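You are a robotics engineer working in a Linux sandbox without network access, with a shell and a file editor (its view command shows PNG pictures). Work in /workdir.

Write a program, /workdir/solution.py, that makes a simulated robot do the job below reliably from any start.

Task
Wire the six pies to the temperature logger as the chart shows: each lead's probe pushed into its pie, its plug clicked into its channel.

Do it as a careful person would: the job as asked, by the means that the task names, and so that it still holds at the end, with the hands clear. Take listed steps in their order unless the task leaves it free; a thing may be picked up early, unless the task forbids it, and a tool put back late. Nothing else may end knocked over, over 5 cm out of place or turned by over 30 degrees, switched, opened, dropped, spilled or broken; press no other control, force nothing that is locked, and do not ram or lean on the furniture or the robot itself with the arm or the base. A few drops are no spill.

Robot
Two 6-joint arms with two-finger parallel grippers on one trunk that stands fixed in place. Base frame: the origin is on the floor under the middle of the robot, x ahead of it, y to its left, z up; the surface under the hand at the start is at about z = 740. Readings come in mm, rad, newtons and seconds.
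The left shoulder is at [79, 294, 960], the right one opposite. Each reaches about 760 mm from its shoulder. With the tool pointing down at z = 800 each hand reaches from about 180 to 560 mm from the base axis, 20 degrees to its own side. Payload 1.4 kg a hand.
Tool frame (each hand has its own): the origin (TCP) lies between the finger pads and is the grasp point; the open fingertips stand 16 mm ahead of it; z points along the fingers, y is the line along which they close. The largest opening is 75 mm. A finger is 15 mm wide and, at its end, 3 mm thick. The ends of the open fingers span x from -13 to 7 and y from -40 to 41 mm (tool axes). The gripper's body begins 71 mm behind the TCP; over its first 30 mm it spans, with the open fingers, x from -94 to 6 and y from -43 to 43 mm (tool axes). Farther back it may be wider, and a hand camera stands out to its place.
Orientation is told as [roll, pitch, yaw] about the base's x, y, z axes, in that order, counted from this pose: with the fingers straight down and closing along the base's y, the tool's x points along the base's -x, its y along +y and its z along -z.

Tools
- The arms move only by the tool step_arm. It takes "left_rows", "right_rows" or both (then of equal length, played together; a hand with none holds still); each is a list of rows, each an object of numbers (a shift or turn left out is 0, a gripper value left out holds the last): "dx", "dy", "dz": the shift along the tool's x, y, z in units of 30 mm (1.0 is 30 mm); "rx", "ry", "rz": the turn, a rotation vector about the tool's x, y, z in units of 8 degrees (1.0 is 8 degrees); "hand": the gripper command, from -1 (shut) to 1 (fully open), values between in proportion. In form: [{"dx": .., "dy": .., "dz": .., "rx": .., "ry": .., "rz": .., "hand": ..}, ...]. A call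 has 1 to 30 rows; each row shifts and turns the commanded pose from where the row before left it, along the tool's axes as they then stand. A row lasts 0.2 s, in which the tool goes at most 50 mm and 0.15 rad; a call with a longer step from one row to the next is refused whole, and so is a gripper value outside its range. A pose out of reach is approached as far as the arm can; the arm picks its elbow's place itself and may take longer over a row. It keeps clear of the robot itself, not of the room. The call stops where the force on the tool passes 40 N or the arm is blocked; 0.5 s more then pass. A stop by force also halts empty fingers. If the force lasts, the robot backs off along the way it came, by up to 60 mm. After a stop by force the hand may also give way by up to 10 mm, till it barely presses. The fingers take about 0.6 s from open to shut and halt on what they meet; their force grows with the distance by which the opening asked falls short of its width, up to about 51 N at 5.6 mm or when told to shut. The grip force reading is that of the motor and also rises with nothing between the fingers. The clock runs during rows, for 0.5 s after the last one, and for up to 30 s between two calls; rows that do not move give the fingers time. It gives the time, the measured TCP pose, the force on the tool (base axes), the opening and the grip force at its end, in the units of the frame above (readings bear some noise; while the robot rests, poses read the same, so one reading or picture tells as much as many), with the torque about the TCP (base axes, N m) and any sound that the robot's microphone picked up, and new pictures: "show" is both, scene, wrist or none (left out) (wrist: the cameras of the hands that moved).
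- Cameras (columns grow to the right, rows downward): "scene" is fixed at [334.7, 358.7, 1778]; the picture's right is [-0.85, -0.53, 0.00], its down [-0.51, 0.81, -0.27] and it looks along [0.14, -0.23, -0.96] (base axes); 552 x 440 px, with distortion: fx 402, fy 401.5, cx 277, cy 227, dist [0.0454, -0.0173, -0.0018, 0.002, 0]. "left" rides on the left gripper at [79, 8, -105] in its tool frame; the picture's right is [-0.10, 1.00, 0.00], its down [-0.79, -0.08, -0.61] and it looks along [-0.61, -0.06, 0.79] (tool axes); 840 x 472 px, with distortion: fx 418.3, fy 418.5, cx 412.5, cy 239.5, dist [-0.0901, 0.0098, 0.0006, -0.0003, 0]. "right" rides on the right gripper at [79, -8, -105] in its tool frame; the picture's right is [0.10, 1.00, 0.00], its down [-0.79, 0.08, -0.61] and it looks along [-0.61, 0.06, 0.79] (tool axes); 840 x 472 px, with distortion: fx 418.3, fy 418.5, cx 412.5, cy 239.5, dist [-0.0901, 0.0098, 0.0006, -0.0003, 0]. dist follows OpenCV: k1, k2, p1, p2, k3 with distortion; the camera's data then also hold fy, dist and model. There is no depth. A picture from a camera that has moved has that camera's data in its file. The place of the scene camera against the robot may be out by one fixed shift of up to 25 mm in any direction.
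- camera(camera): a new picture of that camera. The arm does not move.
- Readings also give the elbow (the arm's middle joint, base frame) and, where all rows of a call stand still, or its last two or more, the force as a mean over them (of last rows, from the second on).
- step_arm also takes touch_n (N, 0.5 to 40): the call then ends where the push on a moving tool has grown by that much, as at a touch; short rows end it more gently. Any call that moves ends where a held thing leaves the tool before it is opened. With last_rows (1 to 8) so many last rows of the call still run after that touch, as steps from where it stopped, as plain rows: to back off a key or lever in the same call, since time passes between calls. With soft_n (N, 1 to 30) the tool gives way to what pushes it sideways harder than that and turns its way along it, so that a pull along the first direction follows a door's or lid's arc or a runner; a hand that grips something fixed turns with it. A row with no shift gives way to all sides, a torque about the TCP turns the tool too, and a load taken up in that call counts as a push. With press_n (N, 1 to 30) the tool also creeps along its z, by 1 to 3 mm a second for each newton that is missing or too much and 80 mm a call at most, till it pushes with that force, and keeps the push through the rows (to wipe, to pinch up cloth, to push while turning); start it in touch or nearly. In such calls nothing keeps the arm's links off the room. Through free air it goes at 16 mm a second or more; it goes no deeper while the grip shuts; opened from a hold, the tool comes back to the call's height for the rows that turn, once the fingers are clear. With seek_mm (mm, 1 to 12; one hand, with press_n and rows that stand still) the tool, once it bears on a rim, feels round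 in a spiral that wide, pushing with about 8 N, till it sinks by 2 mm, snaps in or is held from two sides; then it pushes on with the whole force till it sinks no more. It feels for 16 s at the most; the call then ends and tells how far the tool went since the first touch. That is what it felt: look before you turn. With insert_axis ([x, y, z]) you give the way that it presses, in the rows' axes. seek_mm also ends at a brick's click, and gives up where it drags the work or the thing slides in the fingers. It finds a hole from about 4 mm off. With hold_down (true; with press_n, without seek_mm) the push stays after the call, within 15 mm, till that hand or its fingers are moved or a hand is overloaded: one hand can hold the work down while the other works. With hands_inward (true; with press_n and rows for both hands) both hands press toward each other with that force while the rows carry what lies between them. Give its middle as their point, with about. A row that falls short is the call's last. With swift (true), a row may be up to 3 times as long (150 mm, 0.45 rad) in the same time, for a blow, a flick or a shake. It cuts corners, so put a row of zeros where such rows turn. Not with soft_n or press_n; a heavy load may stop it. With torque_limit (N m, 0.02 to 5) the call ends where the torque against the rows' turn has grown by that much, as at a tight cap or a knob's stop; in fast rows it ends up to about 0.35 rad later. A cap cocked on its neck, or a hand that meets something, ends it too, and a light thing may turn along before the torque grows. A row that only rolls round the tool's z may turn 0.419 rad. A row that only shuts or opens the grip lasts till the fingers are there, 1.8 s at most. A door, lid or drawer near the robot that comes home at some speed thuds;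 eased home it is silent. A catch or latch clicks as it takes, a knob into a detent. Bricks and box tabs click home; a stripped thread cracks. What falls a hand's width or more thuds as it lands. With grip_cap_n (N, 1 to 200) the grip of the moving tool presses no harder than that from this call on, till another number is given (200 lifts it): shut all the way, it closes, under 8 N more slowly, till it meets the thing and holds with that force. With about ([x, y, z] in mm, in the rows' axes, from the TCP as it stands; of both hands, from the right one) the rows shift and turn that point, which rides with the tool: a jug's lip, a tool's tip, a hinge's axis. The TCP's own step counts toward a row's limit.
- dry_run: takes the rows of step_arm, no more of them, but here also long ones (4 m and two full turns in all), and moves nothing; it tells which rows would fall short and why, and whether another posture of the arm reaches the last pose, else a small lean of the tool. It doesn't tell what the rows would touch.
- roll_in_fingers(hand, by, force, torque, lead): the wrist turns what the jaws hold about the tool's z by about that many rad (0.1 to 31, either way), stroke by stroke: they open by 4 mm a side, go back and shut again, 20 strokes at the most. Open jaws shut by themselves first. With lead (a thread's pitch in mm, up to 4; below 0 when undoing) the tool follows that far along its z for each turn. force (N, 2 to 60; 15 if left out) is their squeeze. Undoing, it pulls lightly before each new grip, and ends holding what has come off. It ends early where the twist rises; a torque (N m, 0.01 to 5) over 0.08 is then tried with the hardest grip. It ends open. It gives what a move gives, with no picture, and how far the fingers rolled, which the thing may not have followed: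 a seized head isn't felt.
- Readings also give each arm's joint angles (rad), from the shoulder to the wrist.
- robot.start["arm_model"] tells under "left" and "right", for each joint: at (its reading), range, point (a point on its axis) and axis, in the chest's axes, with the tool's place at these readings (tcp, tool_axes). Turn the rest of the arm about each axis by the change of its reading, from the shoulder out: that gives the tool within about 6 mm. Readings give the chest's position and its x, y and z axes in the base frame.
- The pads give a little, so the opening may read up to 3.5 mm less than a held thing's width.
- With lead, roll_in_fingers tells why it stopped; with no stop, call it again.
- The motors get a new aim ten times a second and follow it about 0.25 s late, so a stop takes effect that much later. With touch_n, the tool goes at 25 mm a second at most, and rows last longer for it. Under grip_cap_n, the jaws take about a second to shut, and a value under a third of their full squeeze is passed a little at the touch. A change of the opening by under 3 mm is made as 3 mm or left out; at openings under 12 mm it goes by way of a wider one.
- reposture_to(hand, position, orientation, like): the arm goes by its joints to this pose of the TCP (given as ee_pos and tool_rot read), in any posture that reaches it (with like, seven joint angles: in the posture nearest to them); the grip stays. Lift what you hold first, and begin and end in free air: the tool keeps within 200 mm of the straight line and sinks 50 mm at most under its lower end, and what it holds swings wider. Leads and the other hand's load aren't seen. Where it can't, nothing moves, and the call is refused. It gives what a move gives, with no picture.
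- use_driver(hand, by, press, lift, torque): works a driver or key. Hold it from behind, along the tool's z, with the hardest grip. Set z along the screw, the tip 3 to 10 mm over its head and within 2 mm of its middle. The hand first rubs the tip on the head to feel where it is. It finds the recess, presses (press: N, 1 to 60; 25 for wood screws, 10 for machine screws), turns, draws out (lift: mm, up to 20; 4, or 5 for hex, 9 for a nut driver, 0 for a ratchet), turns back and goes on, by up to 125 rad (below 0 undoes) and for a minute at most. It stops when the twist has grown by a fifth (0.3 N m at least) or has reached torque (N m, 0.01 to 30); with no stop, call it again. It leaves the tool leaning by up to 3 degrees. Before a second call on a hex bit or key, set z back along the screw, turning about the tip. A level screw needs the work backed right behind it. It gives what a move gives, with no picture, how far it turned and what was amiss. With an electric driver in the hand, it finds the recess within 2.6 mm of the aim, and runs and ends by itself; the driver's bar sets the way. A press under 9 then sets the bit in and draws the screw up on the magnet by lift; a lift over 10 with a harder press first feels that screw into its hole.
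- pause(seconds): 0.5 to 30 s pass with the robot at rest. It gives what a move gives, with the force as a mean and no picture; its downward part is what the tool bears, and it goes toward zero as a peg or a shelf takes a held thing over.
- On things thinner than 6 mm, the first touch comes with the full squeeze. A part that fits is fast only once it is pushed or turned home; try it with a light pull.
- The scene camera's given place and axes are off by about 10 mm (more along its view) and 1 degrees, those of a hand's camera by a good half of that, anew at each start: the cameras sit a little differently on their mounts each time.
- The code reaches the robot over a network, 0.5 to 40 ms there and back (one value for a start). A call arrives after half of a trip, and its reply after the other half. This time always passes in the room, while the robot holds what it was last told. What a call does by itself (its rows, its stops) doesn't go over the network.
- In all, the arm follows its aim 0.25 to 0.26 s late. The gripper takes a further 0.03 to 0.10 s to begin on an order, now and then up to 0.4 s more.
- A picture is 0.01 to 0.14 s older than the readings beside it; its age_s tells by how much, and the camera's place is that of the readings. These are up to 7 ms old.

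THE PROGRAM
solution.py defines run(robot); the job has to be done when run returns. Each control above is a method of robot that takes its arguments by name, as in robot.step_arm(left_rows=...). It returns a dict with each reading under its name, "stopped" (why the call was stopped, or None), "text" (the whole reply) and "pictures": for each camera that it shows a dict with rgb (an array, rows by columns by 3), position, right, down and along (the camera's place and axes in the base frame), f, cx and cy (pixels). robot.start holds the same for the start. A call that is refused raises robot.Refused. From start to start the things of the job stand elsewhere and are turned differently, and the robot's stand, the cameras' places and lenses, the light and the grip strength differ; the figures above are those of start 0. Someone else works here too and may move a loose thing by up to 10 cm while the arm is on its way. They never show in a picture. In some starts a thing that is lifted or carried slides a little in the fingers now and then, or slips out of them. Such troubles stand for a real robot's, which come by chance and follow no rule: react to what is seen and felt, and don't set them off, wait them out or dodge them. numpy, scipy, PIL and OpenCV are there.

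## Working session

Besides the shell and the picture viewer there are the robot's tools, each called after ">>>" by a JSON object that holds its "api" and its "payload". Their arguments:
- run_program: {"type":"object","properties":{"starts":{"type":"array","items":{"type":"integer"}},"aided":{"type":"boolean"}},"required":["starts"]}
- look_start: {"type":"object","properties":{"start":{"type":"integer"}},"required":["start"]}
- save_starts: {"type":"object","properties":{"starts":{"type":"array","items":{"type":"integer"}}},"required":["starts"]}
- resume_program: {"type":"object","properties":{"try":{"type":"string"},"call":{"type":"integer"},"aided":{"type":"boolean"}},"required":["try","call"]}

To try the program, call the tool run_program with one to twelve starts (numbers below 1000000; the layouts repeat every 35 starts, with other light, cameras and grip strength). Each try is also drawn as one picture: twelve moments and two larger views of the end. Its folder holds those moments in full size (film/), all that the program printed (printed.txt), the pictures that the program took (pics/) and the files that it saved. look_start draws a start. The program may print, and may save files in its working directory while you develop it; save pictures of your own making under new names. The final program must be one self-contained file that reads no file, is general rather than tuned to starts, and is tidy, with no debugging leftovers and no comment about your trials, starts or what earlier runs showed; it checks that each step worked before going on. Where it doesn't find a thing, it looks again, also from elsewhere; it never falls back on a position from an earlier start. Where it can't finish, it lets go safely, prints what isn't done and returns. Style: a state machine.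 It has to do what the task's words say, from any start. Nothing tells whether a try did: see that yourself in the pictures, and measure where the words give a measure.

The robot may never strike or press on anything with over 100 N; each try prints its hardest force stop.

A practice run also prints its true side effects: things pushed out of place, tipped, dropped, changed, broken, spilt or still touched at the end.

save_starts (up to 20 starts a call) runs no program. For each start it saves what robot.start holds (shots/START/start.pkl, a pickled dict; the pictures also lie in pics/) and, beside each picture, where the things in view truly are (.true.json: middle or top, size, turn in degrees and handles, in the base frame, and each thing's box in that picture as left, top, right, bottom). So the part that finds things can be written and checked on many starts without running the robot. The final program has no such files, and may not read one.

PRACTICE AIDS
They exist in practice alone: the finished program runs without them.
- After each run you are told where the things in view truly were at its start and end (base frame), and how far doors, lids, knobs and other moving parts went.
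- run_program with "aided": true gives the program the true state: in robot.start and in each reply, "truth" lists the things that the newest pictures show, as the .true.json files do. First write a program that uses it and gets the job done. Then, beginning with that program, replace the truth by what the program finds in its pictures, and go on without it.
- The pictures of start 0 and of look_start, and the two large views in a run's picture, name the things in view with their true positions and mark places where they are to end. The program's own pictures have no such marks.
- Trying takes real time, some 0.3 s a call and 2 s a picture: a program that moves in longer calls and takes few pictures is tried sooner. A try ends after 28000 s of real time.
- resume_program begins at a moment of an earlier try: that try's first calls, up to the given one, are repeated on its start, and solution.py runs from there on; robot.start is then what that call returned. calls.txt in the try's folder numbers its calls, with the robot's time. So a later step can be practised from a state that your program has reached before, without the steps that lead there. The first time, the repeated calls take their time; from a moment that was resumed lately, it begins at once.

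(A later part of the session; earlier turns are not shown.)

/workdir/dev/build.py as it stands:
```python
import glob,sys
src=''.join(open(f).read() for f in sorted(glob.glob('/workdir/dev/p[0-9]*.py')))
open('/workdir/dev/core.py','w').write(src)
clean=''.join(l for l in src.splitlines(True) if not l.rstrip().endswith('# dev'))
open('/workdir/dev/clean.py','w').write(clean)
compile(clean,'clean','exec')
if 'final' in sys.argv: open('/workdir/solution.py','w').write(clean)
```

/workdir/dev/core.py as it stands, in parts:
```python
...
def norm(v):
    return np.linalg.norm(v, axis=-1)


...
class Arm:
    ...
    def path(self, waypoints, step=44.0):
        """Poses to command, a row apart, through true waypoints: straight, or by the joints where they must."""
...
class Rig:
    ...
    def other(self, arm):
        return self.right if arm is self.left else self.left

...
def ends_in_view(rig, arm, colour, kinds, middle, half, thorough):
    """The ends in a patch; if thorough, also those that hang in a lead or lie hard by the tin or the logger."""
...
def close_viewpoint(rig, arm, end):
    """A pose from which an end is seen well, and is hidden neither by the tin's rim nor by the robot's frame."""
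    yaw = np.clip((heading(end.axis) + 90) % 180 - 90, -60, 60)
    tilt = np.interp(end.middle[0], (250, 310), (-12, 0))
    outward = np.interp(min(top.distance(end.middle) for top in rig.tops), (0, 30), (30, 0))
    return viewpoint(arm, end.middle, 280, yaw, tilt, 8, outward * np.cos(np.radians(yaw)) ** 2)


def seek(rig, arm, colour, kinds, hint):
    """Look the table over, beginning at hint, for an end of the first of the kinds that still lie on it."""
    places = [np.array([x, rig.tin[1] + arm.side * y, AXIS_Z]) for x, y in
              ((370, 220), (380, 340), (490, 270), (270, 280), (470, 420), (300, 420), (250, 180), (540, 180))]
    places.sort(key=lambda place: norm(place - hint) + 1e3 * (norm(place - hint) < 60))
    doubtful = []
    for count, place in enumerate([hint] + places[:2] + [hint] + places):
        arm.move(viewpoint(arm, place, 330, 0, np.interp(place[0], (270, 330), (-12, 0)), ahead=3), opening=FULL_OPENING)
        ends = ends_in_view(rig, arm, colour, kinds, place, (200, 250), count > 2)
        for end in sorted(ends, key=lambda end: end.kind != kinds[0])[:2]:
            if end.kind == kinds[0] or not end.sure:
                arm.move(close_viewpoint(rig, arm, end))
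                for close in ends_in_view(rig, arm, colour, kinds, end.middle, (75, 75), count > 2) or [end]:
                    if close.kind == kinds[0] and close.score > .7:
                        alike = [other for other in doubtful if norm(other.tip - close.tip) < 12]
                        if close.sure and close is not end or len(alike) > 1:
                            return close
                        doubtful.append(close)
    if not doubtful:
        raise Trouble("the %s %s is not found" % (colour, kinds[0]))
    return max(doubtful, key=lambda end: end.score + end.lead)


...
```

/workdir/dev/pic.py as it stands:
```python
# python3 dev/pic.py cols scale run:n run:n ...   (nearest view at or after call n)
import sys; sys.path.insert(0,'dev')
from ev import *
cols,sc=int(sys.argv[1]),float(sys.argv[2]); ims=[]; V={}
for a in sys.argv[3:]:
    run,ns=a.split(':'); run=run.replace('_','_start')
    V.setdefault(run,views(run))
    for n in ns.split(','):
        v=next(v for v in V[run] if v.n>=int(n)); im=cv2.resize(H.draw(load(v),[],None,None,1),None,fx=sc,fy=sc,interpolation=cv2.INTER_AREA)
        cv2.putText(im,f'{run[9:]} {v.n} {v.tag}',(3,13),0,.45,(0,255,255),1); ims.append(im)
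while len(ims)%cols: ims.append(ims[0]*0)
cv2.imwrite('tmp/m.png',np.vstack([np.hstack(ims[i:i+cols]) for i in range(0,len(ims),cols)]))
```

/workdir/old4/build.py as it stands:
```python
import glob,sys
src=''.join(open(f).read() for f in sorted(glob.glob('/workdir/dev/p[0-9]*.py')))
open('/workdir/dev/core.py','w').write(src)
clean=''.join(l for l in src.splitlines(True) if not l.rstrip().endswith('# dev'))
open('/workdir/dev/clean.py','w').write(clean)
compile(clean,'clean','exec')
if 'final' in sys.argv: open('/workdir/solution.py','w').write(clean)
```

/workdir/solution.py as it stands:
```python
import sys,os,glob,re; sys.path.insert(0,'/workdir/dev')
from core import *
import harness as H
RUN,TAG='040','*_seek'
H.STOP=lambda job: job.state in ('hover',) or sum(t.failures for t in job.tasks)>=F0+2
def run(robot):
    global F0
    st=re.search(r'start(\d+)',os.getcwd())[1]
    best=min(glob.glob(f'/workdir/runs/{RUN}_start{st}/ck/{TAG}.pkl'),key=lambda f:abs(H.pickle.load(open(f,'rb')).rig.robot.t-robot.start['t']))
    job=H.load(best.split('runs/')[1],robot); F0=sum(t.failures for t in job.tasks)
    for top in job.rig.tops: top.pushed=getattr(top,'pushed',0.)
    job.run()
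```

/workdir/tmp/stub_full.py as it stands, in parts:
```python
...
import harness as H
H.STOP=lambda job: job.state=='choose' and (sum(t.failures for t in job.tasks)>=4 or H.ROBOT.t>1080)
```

```bash
cd /workdir; grep -n "ends\|STATE\|TROUBLE\|push aside" runs/045_start483/log.txt | cut -c1-230 | head -60; python3 dev/pic.py 2 0.9 045_483:770,772,809,811
```

```text
1:[758 677] STATE blue_plug_seek cpu1
2:[760 679] ends blue
3:[762 680] ends blue
4:[764 682] ends blue
5:[766 683] ends blue | plug [413.5 174.  755.6] 121 q0.45 s0.59 l0.15 f0.91 True
6:[768 689] ends blue | plug [373.2 199.3 749. ] -84 q0.53 s0.63 l0.18 f0.64 False
7:[770 692] ends blue | plug [312.4 202.9 746.9] 5 q0.81 s1.14 l0.74 f1.00 True
8:[772 697] ends blue | plug [308.1 212.4 753.8] 2 q0.44 s0.58 l0.31 f0.58 False
9:[774 700] ends blue
10:[776 702] ends blue
11:[778 704] ends blue
12:[780 709] ends blue
13:[782 711] ends blue
14:[784 714] ends blue
15:[786 716] ends blue
16:[786 716] TROUBLE the blue plug is not found
17:[786 716] STATE blue_plug_recover cpu18 [327.0, 192.0, 746.0] 90
18:[788 718] STATE blue_plug_retreat cpu18
22:[797 728] STATE choose cpu18 [327.0, 192.0, 746.0] 90
23:[797 728] STATE blue_plug_seek cpu18
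24:[799 729] ends blue
25:[801 730] ends blue
26:[803 732] ends blue
27:[805 733] ends blue | plug [413.4 172.7 755.8] 121 q0.44 s0.56 l0.01 f0.82 False
28:[807 738] ends blue
29:[809 742] ends blue | plug [312.5 203.3 746.7] 4 q0.81 s1.15 l0.75 f1.00 True
30:[811 746] ends blue
31:[813 749] ends blue
32:[815 751] ends blue
33:[817 754] ends blue
34:[819 758] ends blue
35:[821 760] ends blue
36:[823 764] ends blue
37:[825 766] ends blue
39:[825 766] STATE blue_plug_make_room cpu35
41:[829 771] push aside 0.0 -0.7 of 36 [ -1.3 -13.3   0.3] [ 0.3  0.7 -0.1]
42:[831 772] push aside 1.5 0.8 of 36 [ -1.3 -14.8   0. ] [-0.1  4.6  1.2]
43:[833 774] push aside 3.0 4.5 of 36 [ -1.6 -18.5  -0.1] [0.2 7.3 1.5]
44:[835 775] push aside 4.5 14.5 of 36 [ -2.1 -28.6   0.4] [-1.7  4.7 -1.4]
45:[837 776] push aside 6.0 23.7 of 36 [ -1.5 -37.7   1. ] [-1.3  5.9 -1.3]
46:[839 777] push aside 7.5 32.2 of 36 [ -0.7 -46.2   1.8] [-0.1  4.8 -1.9]
47:[840 778] STATE blue_plug_retreat cpu35
51:[849 791] STATE choose cpu36 [327.0, 192.0, 746.0] 90
52:[849 791] STATE blue_plug_seek cpu36
53:[851 791] ends blue
54:[853 793] ends blue
55:[855 794] ends blue | plug [314.2 203.2 745.9] 1 q0.75 s1.03 l0.38 f1.00 True
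56:[857 796] ends blue | plug [312.8 201.8 745.9] 1 q0.80 s1.04 l0.46 f1.00 True
57:[857 796] STATE blue_plug_approach cpu37 [327.0, 192.0, 746.0] 90
61:[860 797] STATE blue_plug_pick cpu37
79:[874 808] STATE blue_plug_lift cpu38
81:[876 810] STATE blue_plug_swing cpu38
98:[892 830] STATE blue_plug_hover cpu39
```

View /workdir/tmp/m.png

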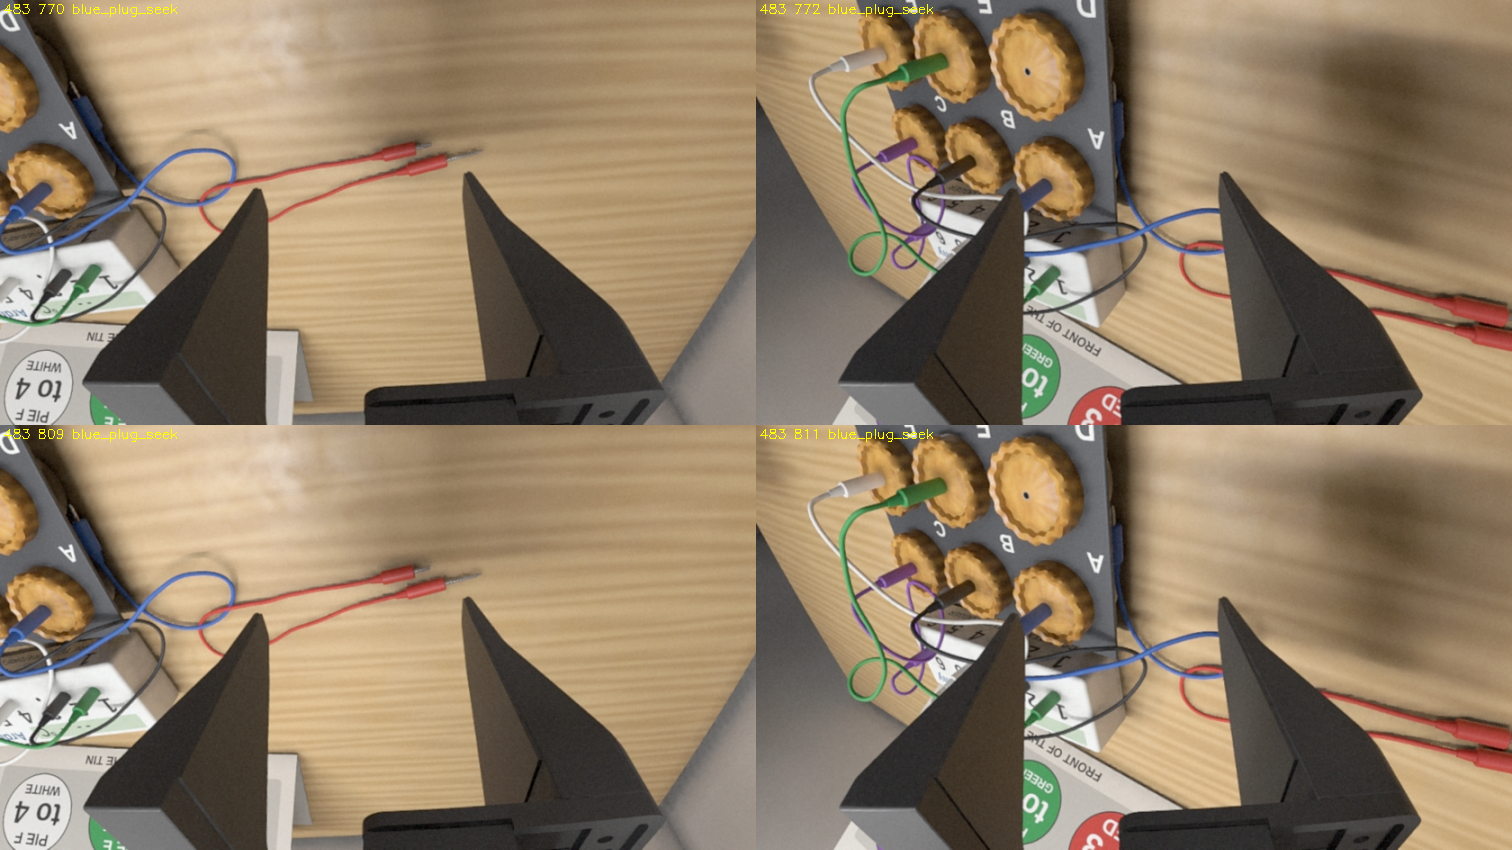

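```bash
cd /workdir; cat dev/p4_survey.py
```

```text
# ---------------------------------------------------------------- survey

def home_pose(arm):
    return np.array([270.0, arm.side * 350, 950]), leaning(0, 0)


def go_home(rig, *arms):
    rig.drive({arm: arm.path([home_pose(arm)]) for arm in arms or rig.arms})
    for arm in arms or rig.arms:
        if not arm.in_step:
            arm.get_in_step()


def nearest_in_reach(arm, p, R, toward):
    """The first pose with some room to the joints' limits on the way from (p, R) to another pose."""
    share = np.linspace(0, 1, 11)[:, None]
    ps, Rs = p + share * (toward[0] - p), R @ rot(share * rotvec(R.T @ toward[1]))
    good = arm.room(ps, Rs) > .04
    k = np.argmax(good) if good.any() else -1
    return ps[k], Rs[k]


def viewpoint(arm, target, distance, yaw, tilt, ahead=0.0, outward=0.0):
    """A pose near the one whose camera sees target from this far, some degrees above its fingertips.

    The hand may also lean outward, to its own side of the robot."""
    R = rot([-arm.side * np.radians(outward), 0, 0]) @ leaning(yaw, tilt)
    camera = arm.mount[0]
    sight = about_y(ahead) @ unit(FINGERTIP * [1, 0, 1] - camera)
    p = target - R @ (camera + distance * sight)
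    radial = heading(target - arm.base)
    easy = arm.base * [1, 1, 0] + about_z(radial) @ [340, 0, min(p[2], 930)]
    return nearest_in_reach(arm, p, R, (easy, leaning(radial, max(tilt, 15))))


def measure_hands(rig):
    """Find where each camera sits by its fingertips, seen against the table at several openings."""
    for shift, opening in ((0, 75), (25, 45), (50, 75), (-25, 45), (75, 60), (-50, 75), (100, 45)):
        arms = [arm for arm in rig.arms if len(arm.fingertips) < 7]
        if not arms:
            return
        poses = {arm: (home_pose(arm)[0] + [abs(shift) + 30, arm.side * shift, -30], leaning(0, 0)) for arm in arms}
        rig.drive({arm: arm.path([pose]) for arm, pose in poses.items()}, opening)
        for arm in arms:
            arm.measure_fingertips(arm.look())
    if min(len(arm.fingertips) for arm in rig.arms) < 3:
        raise Trouble("the fingertips are not seen")


def holes_from_here(arm, kind, middle, half, adjust=lambda view: None):
    """Places of the holes seen with the fingers open and shut, which hide different parts of the picture."""
    z = PIE_Z if kind == "pie" else SOCKET_Z
    found = []
    for opening in (0, FULL_OPENING) if arm.width < 30 else (FULL_OPENING, 0):
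        if abs(arm.width - opening) > 5:
            arm.stay(opening=opening)
        view = arm.look()
        adjust(view)
        pixels = find_holes(view, kind, middle, half)
        for point in view.on_plane(pixels, z) if len(pixels) else []:
            if all(norm(point - other) > 4 for other in found):
                found.append(point)
        yield np.reshape(found, (-1, 3))


def pattern_pose(model, found, middle, reach, tolerance):
    """(x, y, yaw) of a pattern of six holes if all of them are among those found."""
    pairs = match_pattern(model + np.r_[middle[:2], 0], found, reach, .45, tolerance)
    if len(pairs) < 6:
        return None
    points = found[[pairs[k] for k in range(6)]]
    centre = points.mean(0)
    factor = np.vdot(model @ [1, 1j, 0], (points - centre) @ [1, 1j, 0]) / np.sum(model ** 2)
    return np.r_[centre[:2], np.degrees(np.angle(factor))] if abs(abs(factor) - 1) < .17 else None


def find_tin(rig):
    for x, y in ((340, 30), (270, 30), (410, 30), (340, 120), (340, -60), (420, 120), (260, -60)):
        arm = rig.left if y > 0 else rig.right
        if abs(rig.other(arm).pose[0][1]) < 280:
            go_home(rig, rig.other(arm))
        arm.move(viewpoint(arm, np.array([x, y, PIE_Z]), 320, 0, 0, ahead=3))
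        for found in holes_from_here(arm, "pie", (350, 30), (220, 300)):
            rig.tin = pattern_pose(PIE_GRID, found, (350, 30), 300, 10)
            if rig.tin is not None:
                return arm
    raise Trouble("the tin is not found")


def find_logger(rig, arm):
    rig.logger = rig.tin + [150, 0, 0]
    guess = np.r_[rig.logger[:2], PIE_Z]

    def adjust(view):
        pixels = find_holes(view, "pie", rig.tin, (130, 160))
        if len(pixels) >= 4:
            pairs = match_pattern(rig.holes[:6], view.on_plane(pixels, PIE_Z), 38, .15, 7)
            if len(pairs) >= 4:
                rig.fit_view(view, rig.holes[list(pairs)], pixels[list(pairs.values())])

    for dy, yaw, distance, ahead in ((0, -10, 290, -5), (30, -25, 270, 0), (-30, 0, 260, 4), (0, -35, 240, 6)):
        arm.move(viewpoint(arm, guess + [0, dy, 0], distance, arm.side * yaw, 0, ahead))
        for found in holes_from_here(arm, "socket", guess, (100, 200), adjust):
            pose = pattern_pose(SOCKET_ROW, found, guess, 130, 3.5)
            if pose is not None:
                rig.logger = pose
                return
    raise Trouble("the logger is not found")


def drop_odd_view(rig, arm):
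    """Leave out a view that is at odds with the others, as when a joint's play happened to lie on the other side."""
    views = arm.sightings

    def strain_without(odd):
        arm.sightings = [view for view in views if view is not odd]
        rig.calibrate()
        return arm.errors.strain + 20 * (odd is not None)

    strain_without(min(views + [None], key=strain_without))
    H.log("odd view", len(views), len(arm.sightings), arm.errors.strain)  # dev


def calibrate_arm(rig, arm):
    """Look at tin and logger from postures like those of the work."""
    tin, logger = np.r_[rig.tin[:2], PIE_Z], np.r_[rig.logger[:2], SOCKET_Z]
    between = (2 * tin + logger) / 3
    radial = heading(between - arm.base)
    s = arm.side
    looks = [(between, 300, -s * 10, 0, 3), (between, 270, radial, 10, 5), (tin, 270, -s * 5, -12, 6),
             (tin, 260, radial - s * 40, 5, 8), (between + [0, s * 130, 0], 290, s * 10, 0, 0),
             (between, 270, -s * 85, 15, 8), (between, 280, radial - s * 25, 45, 16), (tin, 230, radial, 35, 10),
             (logger, 220, radial + s * 10, 35, 5), (between, 290, s * 15, 30, 12)]
    for look in looks:
        arm.move(viewpoint(arm, *look), opening=0)
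        view = arm.look()
        if len(rig.identify_holes(view, *((60, .18) if len(arm.sightings) < 2 else (25, .1)))) >= 4:
            arm.sightings.append(view)
            rig.calibrate()
            if len(arm.sightings) > 3 and arm.errors.strain > 35:
                drop_odd_view(rig, arm)
    H.log("calibrated", arm.name, len(arm.sightings), arm.errors.strain)  # dev
    if len(arm.sightings) < 5:
        raise Trouble("the %s camera does not see enough of the holes" % arm.name)


class Top:
    """The top of the tin or of the logger, with the look by which it is found again if it is moved."""

    STEP = 1.5
    # The kind of hole, the index of the first, their pattern, the height and the outline.
    SHAPES = {"tin": ("pie", 0, PIE_GRID, PIE_Z, (-96, 81, -128, 128)),
              "logger": ("socket", 6, SOCKET_ROW, SOCKET_Z, (-34, 62, -127, 127))}

    def __init__(self, rig, name, views):
        self.rig, self.name = rig, name
        self.pushed = 0.0                    # how far it has been pushed to the left to make room
        self.kind, self.first, self.pattern, self.z, self.outline = self.SHAPES[name]
        detail, weight = np.moveaxis([self.patch(view, self.detail(view), self.pose, 0) for view in views], 1, 0)
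        self.look = np.float32(detail.sum(0) / (weight.sum(0) + .5))

    @property
    def pose(self):
        return getattr(self.rig, self.name)

    def local(self, point):
        return (point - np.r_[self.pose[:2], 0]) @ about_z(self.pose[2])

    def distance(self, point):
        """How far from the outline a point is, seen from above; below 0 inside it."""
        return box_distance(self.local(point)[:2], np.array(self.outline[::2]), np.array(self.outline[1::2]))

    def detail(self, view):
        """The picture's brightness or, for the tin, warmth; and where the hand leaves it in view."""
        red, green, blue = cv2.split(np.log(view.rgb + np.float32(15)))
        return np.dstack([green if self.name == "logger" else red - blue, 1 - silhouette(view, own_hand(view))])

    def patch(self, view, detail, pose, margin):
        """The contrasts on the top as it would be at a pose, and their weights."""
        x0, x1, y0, y1 = self.outline + margin * np.array([-1, 1, -1, 1])
        values, seen = view.sample(placed(plane_grid(x0, x1, y0, y1, 0, self.STEP), pose, self.z), detail)
        level, weight = values[..., 0], values[..., 1] * seen
        blur = lambda sigma: cv2.GaussianBlur(level * weight, (0, 0), sigma) / (cv2.GaussianBlur(weight, (0, 0), sigma) + 1e-3)
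        return np.tanh(3 * (blur(1) - blur(7 if self.name == "logger" else 22))) * weight, weight

    def match(self, view, reach=114):
        """The pose at which the view shows the top best, and by how much that beats its present pose."""
        detail, turns, scores = self.detail(view), np.arange(-24, 25, 3), []
        overlap = lambda a, b: cv2.matchTemplate(a, b, cv2.TM_CCORR)
        for degrees in turns:
            new, weight = self.patch(view, detail, self.pose + [0, 0, degrees], reach)
            energy = overlap(new ** 2, np.ones_like(self.look)) * (overlap(weight, self.look ** 2) + .3 * np.sum(self.look ** 2))
            scores.append(overlap(new, self.look) / np.sqrt(np.maximum(energy, 1)))
        scores, middle = np.array(scores), int(reach / self.STEP)
        k, i, j = np.unravel_index(scores.argmax(), scores.shape)
        pose = self.pose + [0, 0, turns[k]]
        pose[:2] = placed(np.array([i - middle, j - middle, 0]) * self.STEP, pose, 0)[:2]
        here = scores[len(turns) // 2, middle - 1:middle + 2, middle - 1:middle + 2].max()
        H.log("match", self.name, pose - self.pose, f"{scores.max():.2f} here {here:.2f}")  # dev
        return pose, scores.max(), scores.max() - here

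    def holes_seen(self, view, pose, taken=False, within=10.5):
        """{index in the pattern: place} of the free holes, or the taken ones, that show near their places at a pose."""
        pixels = find_holes(view, self.kind, pose, (100, 130))
        if not len(pixels):
            return {}
        sought = [k for k in range(6) if (self.first + k in self.rig.standing) == taken]
        offsets = view.on_plane(pixels, self.z) - placed(self.pattern, pose, self.z)[sought, None]
        nearest = {k: row[norm(row).argmin()] for k, row in zip(sought, offsets) if norm(row).min() < within}
        return {k: placed(self.pattern[k], pose, self.z) + offset for k, offset in nearest.items()}

    def hole_near(self, view, index, place):
        """Where, level with a place at which it is expected, a view shows a hole or its neighbours put it; else None."""
        pixels = find_holes(view, self.kind, place, (25, 25))
        gaps = norm(np.cross(view.rays(pixels), place - view.pos)) if len(pixels) else np.array([np.inf])
        if gaps.min() < 5.5:
            return view.on_plane(pixels[gaps.argmin()], place[2])
        seen = self.sight(view, index)
        return None if seen is None else view.on_plane(view.project(seen), place[2])

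    def fitted(self, pose, seen):
        """The pose, corrected by holes that were seen."""
        indices, places = list(seen), np.reshape(list(seen.values()), (-1, 3))
        misfit = lambda x: np.r_[(placed(self.pattern[indices], pose + x, self.z) - places).ravel() / .5, x / [6, 6, 1.5]]
        return pose + least_squares(misfit, np.zeros(3), loss="soft_l1").x

    def track(self, view):
        """Take note if the view shows that the top has been moved; whether it shows the top at all."""
        pose, seen = self.pose, self.holes_seen(view, self.pose)
        if not {0, 5} <= set(seen):          # else it might have moved by just the holes' spacing
            found, score, gain = self.match(view)
            if score > .42 and gain > .22:
                pose, seen = found, self.holes_seen(view, found)
            elif not seen and score - gain < .3:
                return False
        pose = self.fitted(pose, seen)
        if norm(placed(self.pattern, pose, 0) - placed(self.pattern, self.pose, 0)).max() > 8:
            H.log("MOVED", self.name, pose - self.pose, list(seen))  # dev
            setattr(self.rig, self.name, pose)
        return True

    def sight(self, view, index):
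        """Where a hole is by this view's reckoning, even if only its neighbours show; None if they do not."""
        seen, k = self.holes_seen(view, self.pose), index - self.first
        holes = placed(self.pattern, self.pose, self.z)
        H.log("holes", index, {self.first + j: (place - holes[j])[:2].round(1).tolist() for j, place in seen.items()})  # dev
        while k in seen or len(seen) > 1:
            fitted, points, pixels = copy.copy(view), holes[list(seen)], view.project(list(seen.values()))
            if self.rig.fit_view(fitted, points, pixels, (2.5, .7)) < 1.5:
                return view.pos + view.R @ ((holes[k] - fitted.pos) @ fitted.R)
            del seen[max(seen, key=lambda j: norm(seen[j] - holes[j]))]
        return None


def look_over(rig):
    """Look at tin and logger from above, to find them again if they have been moved; the taken holes that are empty."""
    arm, empty = rig.left if rig.tin[1] > 0 else rig.right, set()
    for top in rig.tops:
        arm.move(viewpoint(arm, np.r_[top.pose[:2], top.z], 320, -10 * arm.side, 0, ahead=8), opening=0)
        view = arm.look()
        top.track(view)
        empty |= {top.first + k for k in top.holes_seen(view, top.pose, taken=True, within=4)}
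        H.draw(view, [], "over", sc=1)  # dev
    go_home(rig, arm)
    H.log("empty", empty)  # dev
    return empty


def survey(rig):
    """Find tin and logger, and calibrate both arms on them."""
    for arm in rig.arms:
        arm.sightings = []
    go_home(rig)
    measure_hands(rig)
    first = find_tin(rig)
    find_logger(rig, first)
    for arm in (first, rig.other(first)):
        calibrate_arm(rig, arm)
        go_home(rig, arm)
    if not rig.row_is_known():
        raise Trouble("the sockets are never seen all together")
    views = rig.left.sightings + rig.right.sightings
    rig.tops = Top(rig, "tin", views), Top(rig, "logger", views)
    for arm in rig.arms: arm.sightings = []  # dev
```

```bash
cd /workdir; cat > tmp/e1.py <<'E'
import sys; sys.path.insert(0,'/workdir/dev'); from sub import *
sub('p5','(0, 30), (30, 0))','(-15, 30), (45, 0))',
'''                for close in ends_in_view(rig, arm, colour, kinds, end.middle, (75, 75), count > 2) or [end]:
                    if close.kind == kinds[0] and close.score > .7:
                        alike = [other for other in doubtful if norm(other.tip - close.tip) < 12]
                        if close.sure and close is not end or len(alike) > 1:
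''','''                closer = ends_in_view(rig, arm, colour, kinds, end.middle, (75, 75), count > 2)
                for close in closer if closer and closer[0].score > .7 else [end]:
                    if close.kind == kinds[0] and close.score > .7:
                        alike = [other for other in doubtful if norm(other.tip - close.tip) < 12]
                        if close.sure and (close is not end or end.score > 1) or len(alike) > 1:
''')
E
python3 tmp/e1.py; python3 dev/build.py; sed -i 's/>=4 or H.ROBOT.t>1080/>=5 or H.ROBOT.t>1300/' tmp/stub_full.py; cp tmp/stub_full.py solution.py; cat solution.py
```

```text
import sys; sys.path.insert(0,'/workdir/dev')
from core import *
import harness as H
H.STOP=lambda job: job.state=='choose' and (sum(t.failures for t in job.tasks)>=5 or H.ROBOT.t>1300)
```

>>> {"api": "run_program", "payload": {"starts": [491,492,493,497,501,508,511,516,519,494,512,522], "aided": true}}

```text
start 491: the program ran to its end; ended at 951 s after 1044 calls; force stops 0; side effects: none; picture: runs/046_start491/film.png
truly, at the start (base frame, mm): red lead middle [410.0, 470.0, 743.0]; red probe middle [276.0, 465.0, 746.0], turned -80.0 degrees; red plug middle [288.0, 429.0, 746.0], turned -80.0 degrees; blue lead middle [503.0, 339.0, 744.0]; blue probe middle [375.0, 386.0, 746.0], turned -102.0 degrees; blue plug middle [378.0, 345.0, 746.0], turned -106.0 degrees; green lead middle [436.0, 317.0, 743.0]; green probe middle [303.0, 304.0, 746.0], turned -76.0 degrees; green plug middle [317.0, 269.0, 746.0], turned -77.0 degrees; black lead middle [473.0, -164.0, 743.0]; black probe middle [342.0, -135.0, 746.0], turned -94.0 degrees; black plug middle [345.0, -174.0, 746.0], turned -94.0 degrees; white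 lead middle [365.0, -208.0, 743.0]; white probe middle [238.0, -165.0, 746.0], turned -101.0 degrees; white plug middle [237.0, -203.0, 746.0], turned -101.0 degrees; purple lead middle [431.0, -257.0, 744.0]
truly, at the end (base frame, mm): red lead middle [383.0, 134.0, 826.0]; red probe middle [283.0, 164.0, 798.0], turned -151.0 degrees; red plug middle [472.0, 88.0, 807.0], turned 78.0 degrees; blue lead middle [421.0, 70.0, 818.0]; blue probe middle [365.0, 158.0, 798.0], turned -119.0 degrees; blue plug middle [472.0, 16.0, 807.0], turned -172.0 degrees; green lead middle [377.0, 141.0, 829.0]; green probe middle [278.0, 82.0, 798.0], turned 80.0 degrees; green plug middle [472.0, 160.0, 807.0], turned -91.0 degrees; black lead middle [413.0, 165.0, 812.0]; black probe middle [359.0, 77.0, 798.0], turned -20.0 degrees; black plug middle [472.0, 124.0, 807.0], turned -17.0 degrees; white lead middle [395.0, 23.0, 809.0]; white probe middle [272.0, 0.0, 798.0], turned -57.0 degrees; white plug middle [472.0, 52.0, 807.0], turned -5.0 degrees; purple lead middle [427.0, -14.0, 819.0]
all six pies are wired

start 492: the program ran to its end; ended at 922 s after 1018 calls; force stops 0; side effects: none; picture: runs/046_start492/film.png
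truly, at the start (base frame, mm): red lead middle [527.0, 357.0, 744.0]; red probe middle [400.0, 395.0, 746.0], turned -97.0 degrees; red plug middle [398.0, 360.0, 746.0], turned -98.0 degrees; blue lead middle [461.0, 359.0, 743.0]; blue probe middle [343.0, 296.0, 746.0], turned -54.0 degrees; blue plug middle [370.0, 269.0, 746.0], turned -54.0 degrees; green lead middle [406.0, 145.0, 743.0]; green probe middle [290.0, 212.0, 746.0], turned -112.0 degrees; green plug middle [281.0, 175.0, 746.0], turned -112.0 degrees; black lead middle [411.0, -266.0, 743.0]; black probe middle [282.0, -230.0, 746.0], turned -97.0 degrees; black plug middle [283.0, -269.0, 746.0], turned -97.0 degrees; white lead middle [420.0, -354.0, 743.0]; white probe middle [289.0, -326.0, 746.0], turned -94.0 degrees; white plug middle [292.0, -364.0, 746.0], turned -94.0 degrees; purple lead middle [522.0, -450.0, 743.0]
truly, at the end (base frame, mm): red lead middle [344.0, 3.0, 831.0]; red plug middle [416.0, -14.0, 807.0], turned -56.0 degrees; blue lead middle [380.0, -36.0, 815.0]; blue plug middle [418.0, -86.0, 807.0], turned -20.0 degrees; green lead middle [323.0, 31.0, 825.0]; green probe middle [237.0, -31.0, 798.0], turned 70.0 degrees; green plug middle [414.0, 58.0, 807.0], turned -74.0 degrees; black lead middle [381.0, 62.0, 812.0]; black probe middle [319.0, -25.0, 798.0], turned -45.0 degrees; black plug middle [415.0, 22.0, 807.0], turned -61.0 degrees; white lead middle [345.0, -33.0, 826.0]; white probe middle [243.0, -112.0, 798.0], turned -21.0 degrees; white plug middle [417.0, -50.0, 807.0], turned 53.0 degrees; purple lead middle [367.0, -51.0, 826.0]; purple probe middle [325.0, -106.0, 798.0], turned -91.0 degrees; purple plug middle [419.0, -122.0, 807.0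], turned -76.0 degrees
all six pies are wired

start 493: the program ran to its end; ended at 1088 s after 1141 calls; force stops 1, the hardest at 40 N; side effects: none; picture: runs/046_start493/film.png
truly, at the start (base frame, mm): red lead middle [463.0, 359.0, 743.0]; red probe middle [332.0, 412.0, 746.0], turned -104.0 degrees; red plug middle [342.0, 370.0, 746.0], turned -108.0 degrees; blue lead middle [519.0, 331.0, 744.0]; blue probe middle [382.0, 302.0, 746.0], turned -75.0 degrees; blue plug middle [423.0, 250.0, 746.0], turned -63.0 degrees; green lead middle [434.0, 129.0, 743.0]; green probe middle [308.0, 166.0, 746.0], turned -104.0 degrees; green plug middle [305.0, 128.0, 746.0], turned -104.0 degrees; black lead middle [551.0, -160.0, 743.0]; black probe middle [426.0, -209.0, 746.0], turned -60.0 degrees; black plug middle [451.0, -239.0, 746.0], turned -60.0 degrees; white lead middle [404.0, -294.0, 743.0]; white probe middle [270.0, -289.0, 746.0], turned -84.0 degrees; white plug middle [280.0, -326.0, 746.0], turned -84.0 degrees; purple lead middle [438.0, -464.0, 743.0]
truly, at the end (base frame, mm): red lead middle [378.0, 26.0, 825.0]; red probe middle [259.0, 42.0, 798.0], turned -166.0 degrees; red plug middle [454.0, -16.0, 807.0], turned 65.0 degrees; blue lead middle [367.0, -79.0, 836.0]; blue probe middle [341.0, 35.0, 798.0], turned -120.0 degrees; blue plug middle [440.0, -86.0, 807.0], turned -4.0 degrees; green lead middle [361.0, 27.0, 832.0]; green probe middle [253.0, -40.0, 798.0], turned 135.0 degrees; green plug middle [468.0, 55.0, 807.0], turned -103.0 degrees; black lead middle [397.0, 47.0, 806.0]; black probe middle [335.0, -46.0, 798.0], turned -54.0 degrees; black plug middle [461.0, 20.0, 807.0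], turned -52.0 degrees; white lead middle [368.0, -42.0, 826.0]; white probe middle [247.0, -122.0, 798.0], turned -39.0 degrees; white plug middle [447.0, -51.0, 807.0], turned -40.0 degrees; purple lead middle [406.0, -159.0, 814.0]
pick: something is in the right hand's way
all six pies are wired

start 497: the program ran to its end; ended at 1350 s after 1283 calls; force stops 0; side effects: none; picture: runs/046_start497/film.png
truly, at the start (base frame, mm): red lead middle [412.0, 420.0, 743.0]; red probe middle [288.0, 470.0, 746.0], turned -104.0 degrees; red plug middle [285.0, 432.0, 746.0], turned -104.0 degrees; blue lead middle [559.0, 332.0, 743.0]; blue probe middle [440.0, 394.0, 746.0], turned -112.0 degrees; blue plug middle [433.0, 354.0, 746.0], turned -108.0 degrees; green lead middle [419.0, 258.0, 743.0]; green probe middle [293.0, 305.0, 746.0], turned -102.0 degrees; green plug middle [291.0, 266.0, 746.0], turned -102.0 degrees; black lead middle [432.0, -165.0, 743.0]; black probe middle [311.0, -138.0, 746.0], turned -112.0 degrees; black plug middle [303.0, -175.0, 746.0], turned -112.0 degrees; white lead middle [541.0, -215.0, 743.0]; white probe middle [410.0, -187.0, 746.0], turned -94.0 degrees; white plug middle [414.0, -225.0, 746.0], turned -94.0 degrees; purple lead middle [436.0, -277.0, 743.0]
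truly, at the end (base frame, mm): red lead middle [466.0, 167.0, 827.0]; red probe middle [350.0, 177.0, 798.0], turned -108.0 degrees; red plug middle [532.0, 102.0, 807.0], turned -21.0 degrees; blue lead middle [501.0, 101.0, 839.0]; blue probe middle [432.0, 185.0, 798.0], turned -127.0 degrees; blue plug middle [533.0, 30.0, 807.0], turned -77.0 degrees; green lead middle [458.0, 182.0, 824.0]; green plug middle [531.0, 174.0, 807.0], turned -57.0 degrees; black lead middle [499.0, 58.0, 809.0]; black probe middle [440.0, 103.0, 798.0], turned -75.0 degrees; black plug middle [532.0, 138.0, 807.0], turned 13.0 degrees; white lead middle [457.0, 56.0, 828.0]; white probe middle [367.0, 15.0, 820.0], turned -125.0 degrees; white plug middle [533.0, 66.0, 807.0], turned 85.0 degrees; purple lead middle [514.0, -7.0, 813.0]; purple probe middle [448.0, 22.0, 798.0], turned 176.0 degrees
push: the white probe has left the fingers
regrip: the white probe is not in the fingers
seek: the white probe is not found
seek: the white probe is not found
seek: the white probe is not found
not done: the white probe

start 501: the program ran to its end; ended at 1046 s after 1057 calls; force stops 1, the hardest at 40 N; side effects: none; picture: runs/046_start501/film.png
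truly, at the start (base frame, mm): red lead middle [447.0, 508.0, 743.0]; red probe middle [317.0, 476.0, 746.0], turned -68.0 degrees; red plug middle [337.0, 443.0, 746.0], turned -68.0 degrees; blue lead middle [442.0, 279.0, 743.0]; blue probe middle [329.0, 343.0, 746.0], turned -120.0 degrees; blue plug middle [315.0, 307.0, 746.0], turned -120.0 degrees; green lead middle [548.0, 191.0, 743.0]; green probe middle [428.0, 237.0, 746.0], turned -114.0 degrees; green plug middle [419.0, 199.0, 746.0], turned -114.0 degrees; black lead middle [512.0, -218.0, 742.0]; black probe middle [420.0, -198.0, 746.0], turned -104.0 degrees; black plug middle [416.0, -236.0, 746.0], turned -104.0 degrees; white lead middle [379.0, -239.0, 743.0]; white probe middle [266.0, -167.0, 746.0], turned -114.0 degrees; white plug middle [256.0, -204.0, 746.0], turned -114.0 degrees; purple lead middle [542.0, -316.0, 743.0]
truly, at the end (base frame, mm): red lead middle [369.0, 23.0, 847.0]; red probe middle [275.0, 97.0, 798.0], turned -157.0 degrees; red plug middle [467.0, 38.0, 807.0], turned -107.0 degrees; blue lead middle [431.0, 17.0, 817.0]; blue probe middle [357.0, 100.0, 798.0], turned -111.0 degrees; blue plug middle [469.0, -34.0, 807.0], turned -115.0 degrees; green lead middle [386.0, 20.0, 833.0]; green probe middle [278.0, 15.0, 798.0], turned 136.0 degrees; green plug middle [466.0, 110.0, 807.0], turned -102.0 degrees; black lead middle [429.0, 99.0, 834.0]; black probe middle [360.0, 18.0, 798.0], turned -54.0 degrees; black plug middle [467.0, 74.0, 807.0], turned -32.0 degrees; white lead middle [300.0, -51.0, 803.0]; white probe middle [280.0, -67.0, 798.0], turned -10.0 degrees; white plug middle [244.0, -200.0, 749.0], turned -17.0 degrees; purple lead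 middle [437.0, -100.0, 810.0]
approach: the white plug has moved
approach: the white plug has moved
approach: the white plug has moved
retreat: a pose is out of the right arm's reach
approach: the white plug has moved
not done: the white plug

start 508: the program ran to its end; ended at 1100 s after 1170 calls; force stops 0; side effects: none; picture: runs/046_start508/film.png
truly, at the start (base frame, mm): red lead middle [452.0, 355.0, 743.0]; red probe middle [318.0, 367.0, 746.0], turned -87.0 degrees; red plug middle [326.0, 329.0, 746.0], turned -87.0 degrees; blue lead middle [470.0, 254.0, 743.0]; blue probe middle [337.0, 238.0, 746.0], turned -75.0 degrees; blue plug middle [353.0, 203.0, 746.0], turned -75.0 degrees; green lead middle [495.0, 129.0, 742.0]; green probe middle [374.0, 142.0, 746.0], turned -95.0 degrees; green plug middle [376.0, 103.0, 746.0], turned -95.0 degrees; black lead middle [408.0, -271.0, 743.0]; black probe middle [274.0, -278.0, 746.0], turned -79.0 degrees; black plug middle [288.0, -314.0, 746.0], turned -79.0 degrees; white lead middle [444.0, -400.0, 743.0]; white probe middle [317.0, -355.0, 746.0], turned -107.0 degrees; white plug middle [318.0, -391.0, 746.0], turned -101.0 degrees; purple lead middle [495.0, -450.0, 743.0]
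truly, at the end (base frame, mm): red lead middle [412.0, -34.0, 832.0]; red probe middle [296.0, 21.0, 798.0], turned -137.0 degrees; red plug middle [472.0, -62.0, 807.0], turned -78.0 degrees; blue lead middle [444.0, -79.0, 830.0]; blue probe middle [378.0, 15.0, 798.0], turned -123.0 degrees; blue plug middle [472.0, -134.0, 807.0], turned 137.0 degrees; green lead middle [396.0, -67.0, 841.0]; green probe middle [291.0, -61.0, 798.0], turned -179.0 degrees; green plug middle [472.0, 10.0, 807.0], turned -116.0 degrees; black lead middle [449.0, 11.0, 815.0]; black probe middle [373.0, -66.0, 798.0], turned -57.0 degrees; black plug middle [472.0, -26.0, 807.0], turned -66.0 degrees; white lead middle [395.0, -132.0, 818.0]; white probe middle [285.0, -143.0, 798.0], turned -31.0 degrees; white plug middle [472.0, -98.0, 807.0], turned -52.0 degrees; purple lead middle [424.0, -146.0, 827.0]
hover: the logger is not where it was
all six pies are wired

start 511: the program ran to its end; ended at 1013 s after 1109 calls; force stops 0; side effects: none; picture: runs/046_start511/film.png
truly, at the start (base frame, mm): red lead middle [471.0, 456.0, 743.0]; red probe middle [337.0, 448.0, 746.0], turned -78.0 degrees; red plug middle [351.0, 412.0, 746.0], turned -78.0 degrees; blue lead middle [560.0, 405.0, 743.0]; blue probe middle [440.0, 345.0, 746.0], turned -55.0 degrees; blue plug middle [467.0, 317.0, 746.0], turned -55.0 degrees; green lead middle [542.0, 242.0, 743.0]; green probe middle [408.0, 240.0, 746.0], turned -81.0 degrees; green plug middle [420.0, 204.0, 746.0], turned -81.0 degrees; black lead middle [586.0, -210.0, 742.0]; black probe middle [461.0, -186.0, 746.0], turned -84.0 degrees; black plug middle [470.0, -224.0, 746.0], turned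 -84.0 degrees; white lead middle [419.0, -199.0, 743.0]; white probe middle [290.0, -236.0, 746.0], turned -66.0 degrees; white plug middle [311.0, -268.0, 746.0], turned -66.0 degrees; purple lead middle [415.0, -331.0, 743.0]
truly, at the end (base frame, mm): red lead middle [465.0, 75.0, 846.0]; red plug middle [529.0, 36.0, 807.0], turned -46.0 degrees; blue lead middle [508.0, 24.0, 835.0]; blue probe middle [433.0, 111.0, 798.0], turned -103.0 degrees; blue plug middle [530.0, -36.0, 807.0], turned -74.0 degrees; green lead middle [456.0, 24.0, 851.0]; green probe middle [347.0, 33.0, 798.0], turned 155.0 degrees; green plug middle [528.0, 108.0, 807.0], turned -133.0 degrees; black lead middle [519.0, 108.0, 845.0]; black probe middle [429.0, 30.0, 798.0], turned -56.0 degrees; black plug middle [528.0, 72.0, 807.0], turned -65.0 degrees; white lead middle [455.0, -12.0, 827.0]; white probe middle [343.0, -49.0, 798.0], turned -62.0 degrees; white plug middle [529.0, 0.0, 807.0], turned 110.0 degrees; purple lead middle [485.0, -50.0, 822.0]; purple probe middle [425.0, -52.0, 798.0], turned -73.0 degrees
all six pies are wired

start 516: the program ran to its end; ended at 916 s after 1033 calls; force stops 0; side effects: none; picture: runs/046_start516/film.png
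truly, at the start (base frame, mm): red lead middle [490.0, 449.0, 743.0]; red probe middle [369.0, 392.0, 746.0], turned -57.0 degrees; red plug middle [394.0, 364.0, 746.0], turned -57.0 degrees; blue lead middle [444.0, 293.0, 743.0]; blue probe middle [310.0, 292.0, 746.0], turned -82.0 degrees; blue plug middle [322.0, 256.0, 746.0], turned -82.0 degrees; green lead middle [511.0, 146.0, 743.0]; green probe middle [393.0, 205.0, 746.0], turned -114.0 degrees; green plug middle [383.0, 168.0, 746.0], turned -114.0 degrees; black lead middle [459.0, -241.0, 743.0]; black probe middle [325.0, -245.0, 746.0], turned -80.0 degrees; black plug middle [338.0, -282.0, 746.0], turned -80.0 degrees; white lead middle [579.0, -356.0, 743.0]; white probe middle [445.0, -342.0, 746.0], turned -88.0 degrees; white plug middle [453.0, -380.0, 746.0], turned -88.0 degrees; purple lead middle [419.0, -358.0, 743.0]
truly, at the end (base frame, mm): red lead middle [464.0, 8.0, 838.0]; red probe middle [342.0, 37.0, 798.0], turned -115.0 degrees; red plug middle [522.0, -12.0, 807.0], turned -78.0 degrees; blue lead middle [513.0, 7.0, 843.0]; blue probe middle [423.0, 41.0, 798.0], turned -111.0 degrees; blue plug middle [522.0, -84.0, 807.0], turned 16.0 degrees; green lead middle [455.0, -31.0, 845.0]; green probe middle [345.0, -44.0, 798.0], turned 120.0 degrees; green plug middle [522.0, 60.0, 807.0], turned -103.0 degrees; black lead middle [496.0, 49.0, 815.0]; black probe middle [427.0, -41.0, 798.0], turned -63.0 degrees; black plug middle [522.0, 24.0, 807.0], turned -70.0 degrees; white lead middle [458.0, -39.0, 826.0]; white probe middle [349.0, -126.0, 798.0], turned -70.0 degrees; white plug middle [522.0, -48.0, 807.0], turned -16.0 degrees; purple lead middle [482.0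, -109.0, 829.0]
all six pies are wired

start 519: the program ran to its end; ended at 953 s after 1022 calls; force stops 2, the hardest at 40 N; side effects: none; picture: runs/046_start519/film.png
truly, at the start (base frame, mm): red lead middle [426.0, 396.0, 743.0]; red probe middle [299.0, 439.0, 746.0], turned -100.0 degrees; red plug middle [298.0, 401.0, 746.0], turned -100.0 degrees; blue lead middle [439.0, 287.0, 743.0]; blue probe middle [319.0, 346.0, 746.0], turned -108.0 degrees; blue plug middle [313.0, 308.0, 746.0], turned -108.0 degrees; green lead middle [471.0, 193.0, 744.0]; green probe middle [362.0, 253.0, 746.0], turned -115.0 degrees; green plug middle [351.0, 215.0, 746.0], turned -115.0 degrees; black lead middle [457.0, -177.0, 743.0]; black probe middle [327.0, -142.0, 746.0], turned -97.0 degrees; black plug middle [329.0, -180.0, 746.0], turned -97.0 degrees; white lead middle [330.0, -322.0, 743.0]; white probe middle [215.0, -252.0, 746.0], turned -113.0 degrees; white plug middle [206.0, -289.0, 746.0], turned -113.0 degrees; purple lead middle [425.0, -331.0, 743.0]
truly, at the end (base frame, mm): red lead middle [336.0, 11.0, 834.0]; red probe middle [252.0, 102.0, 798.0], turned -133.0 degrees; red plug middle [427.0, 35.0, 807.0], turned -33.0 degrees; blue lead middle [397.0, 7.0, 820.0]; blue probe middle [334.0, 99.0, 798.0], turned -125.0 degrees; blue plug middle [431.0, -36.0, 807.0], turned 2.0 degrees; green lead middle [366.0, 24.0, 839.0]; green plug middle [423.0, 107.0, 807.0], turned -87.0 degrees; black lead middle [377.0, 110.0, 816.0]; black probe middle [331.0, 17.0, 798.0], turned -21.0 degrees; black plug middle [425.0, 71.0, 807.0], turned 2.0 degrees; white lead middle [365.0, -21.0, 815.0]; white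 probe middle [246.0, -62.0, 798.0], turned -18.0 degrees; white plug middle [429.0, -1.0, 810.0], turned -39.0 degrees; purple lead middle [394.0, -59.0, 823.0]; purple probe middle [328.0, -65.0, 798.0], turned -87.0 degrees
all six pies are wired

start 494: the program ran to its end; ended at 980 s after 1082 calls; force stops 0; side effects: none; picture: runs/046_start494/film.png
truly, at the start (base frame, mm): red lead middle [373.0, 365.0, 746.0]; red probe middle [253.0, 422.0, 746.0], turned -109.0 degrees; red plug middle [247.0, 384.0, 746.0], turned -109.0 degrees; blue lead middle [526.0, 399.0, 743.0]; blue probe middle [404.0, 343.0, 746.0], turned -57.0 degrees; blue plug middle [430.0, 314.0, 746.0], turned -57.0 degrees; green lead middle [476.0, 175.0, 743.0]; green probe middle [359.0, 241.0, 746.0], turned -111.0 degrees; green plug middle [351.0, 203.0, 746.0], turned -111.0 degrees; black lead middle [562.0, -205.0, 742.0]; black probe middle [438.0, -188.0, 746.0], turned -92.0 degrees; black plug middle [443.0, -227.0, 746.0], turned -92.0 degrees; white lead middle [369.0, -227.0, 742.0]; white probe middle [243.0, -177.0, 746.0], turned -84.0 degrees; white plug middle [253.0, -214.0, 746.0], turned -84.0 degrees; purple lead middle [425.0, -410.0, 743.0]
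truly, at the end (base frame, mm): red lead middle [370.0, 44.0, 849.0]; red probe middle [280.0, 94.0, 798.0], turned -129.0 degrees; red plug middle [451.0, 49.0, 807.0], turned -28.0 degrees; blue lead middle [460.0, 31.0, 834.0]; blue probe middle [362.0, 96.0, 798.0], turned -110.0 degrees; blue plug middle [467.0, -21.0, 807.0], turned -34.0 degrees; green lead middle [368.0, 93.0, 821.0]; green probe middle [282.0, 12.0, 798.0], turned 165.0 degrees; green plug middle [436.0, 119.0, 807.0], turned -129.0 degrees; black lead middle [411.0, 114.0, 812.0]; black probe middle [364.0, 14.0, 798.0], turned -22.0 degrees; black plug middle [444.0, 84.0, 807.0], turned 39.0 degrees; white lead middle [393.0, 4.0, 819.0]; white probe middle [285.0, -70.0, 798.0], turned -7.0 degrees; white plug middle [459.0, 14.0, 807.0], turned -60.0 degrees; purple lead middle [426.0, -53.0, 821.0]
all six pies are wired

start 512: the program ran to its end; ended at 1226 s after 1293 calls; force stops 0; side effects: none; picture: runs/046_start512/film.png
truly, at the start (base frame, mm): red lead middle [498.0, 352.0, 743.0]; red probe middle [372.0, 398.0, 746.0], turned -101.0 degrees; red plug middle [370.0, 359.0, 746.0], turned -101.0 degrees; blue lead middle [353.0, 269.0, 743.0]; blue plug middle [229.0, 238.0, 746.0], turned -84.0 degrees; green lead middle [465.0, 171.0, 743.0]; green probe middle [333.0, 149.0, 746.0], turned -72.0 degrees; green plug middle [351.0, 115.0, 746.0], turned -72.0 degrees; black lead middle [448.0, -242.0, 743.0]; black probe middle [314.0, -252.0, 746.0], turned -57.0 degrees; black plug middle [340.0, -280.0, 746.0], turned -57.0 degrees; white lead middle [377.0, -362.0, 743.0]; white probe middle [244.0, -369.0, 746.0], turned -78.0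 degrees; white plug middle [257.0, -405.0, 746.0], turned -78.0 degrees; purple lead middle [347.0, -533.0, 743.0]; purple probe middle [225.0, -477.0, 746.0], turned -106.0 degrees
truly, at the end (base frame, mm): red lead middle [362.0, -9.0, 838.0]; red plug middle [422.0, -62.0, 807.0], turned -51.0 degrees; blue lead middle [389.0, -45.0, 829.0]; blue probe middle [320.0, 45.0, 798.0], turned -122.0 degrees; blue plug middle [422.0, -134.0, 807.0], turned -166.0 degrees; green lead middle [345.0, -67.0, 853.0]; green plug middle [422.0, 10.0, 807.0], turned -117.0 degrees; black lead middle [436.0, -20.0, 817.0]; black probe middle [321.0, -37.0, 798.0], turned -51.0 degrees; black plug middle [422.0, -26.0, 807.0], turned -73.0 degrees; white lead middle [355.0, -55.0, 829.0]; white probe middle [240.0, -120.0, 798.0], turned -56.0 degrees; white plug middle [422.0, -98.0, 807.0], turned -11.0 degrees; purple lead middle [381.0, -88.0, 836.0]; purple probe middle [321.0, -119.0, 798.0], turned -107.0 degrees; purple plug middle [422.0, -170.0, 807.0], turned -83.0 degrees
lift: the purple probe sits too near the edge of the pads
hover: the logger is not where it was
approach: the black plug lies where the hand cannot take it
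approach: the black plug lies where the hand cannot take it
not done: the black plug

start 522: the program ran to its end; ended at 1095 s after 1128 calls; force stops 1, the hardest at 40 N; side effects: none; picture: runs/046_start522/film.png
truly, at the start (base frame, mm): red lead middle [506.0, 410.0, 743.0]; red probe middle [369.0, 424.0, 746.0], turned -90.0 degrees; red plug middle [383.0, 390.0, 746.0], turned -82.0 degrees; blue lead middle [502.0, 374.0, 743.0]; blue probe middle [366.0, 338.0, 746.0], turned -68.0 degrees; blue plug middle [398.0, 310.0, 746.0], turned -73.0 degrees; green lead middle [517.0, 200.0, 743.0]; green probe middle [385.0, 221.0, 746.0], turned -91.0 degrees; green plug middle [390.0, 183.0, 746.0], turned -91.0 degrees; black lead middle [417.0, -197.0, 743.0]; black probe middle [287.0, -163.0, 746.0], turned -96.0 degrees; black plug middle [289.0, -201.0, 746.0], turned -96.0 degrees; white lead middle [506.0, -323.0, 743.0]; white probe middle [386.0, -262.0, 746.0], turned -108.0 degrees; white plug middle [380.0, -300.0, 746.0], turned -108.0 degrees; purple lead middle [556.0, -442.0, 743.0]
truly, at the end (base frame, mm): red lead middle [418.0, 67.0, 819.0]; red probe middle [333.0, 68.0, 798.0], turned -90.0 degrees; red plug middle [386.0, 150.0, 756.0], turned 19.0 degrees; blue lead middle [494.0, 43.0, 817.0]; blue probe middle [414.0, 74.0, 798.0], turned -154.0 degrees; blue plug middle [530.0, -28.0, 807.0], turned -112.0 degrees; green lead middle [457.0, 17.0, 833.0]; green probe middle [339.0, -13.0, 798.0], turned 143.0 degrees; green plug middle [527.0, 116.0, 807.0], turned -97.0 degrees; black lead middle [475.0, 97.0, 809.0]; black probe middle [420.0, -7.0, 798.0], turned -53.0 degrees; black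 plug middle [528.0, 80.0, 807.0], turned 5.0 degrees; white lead middle [453.0, 2.0, 826.0]; white probe middle [345.0, -95.0, 798.0], turned -62.0 degrees; white plug middle [530.0, 8.0, 807.0], turned -9.0 degrees; purple lead middle [486.0, -76.0, 820.0]
pick: something is in the right hand's way
pick: something is in the left hand's way
pick: something is in the left hand's way
pick: something is in the left hand's way
pick: something is in the left hand's way
not done: the red plug
```

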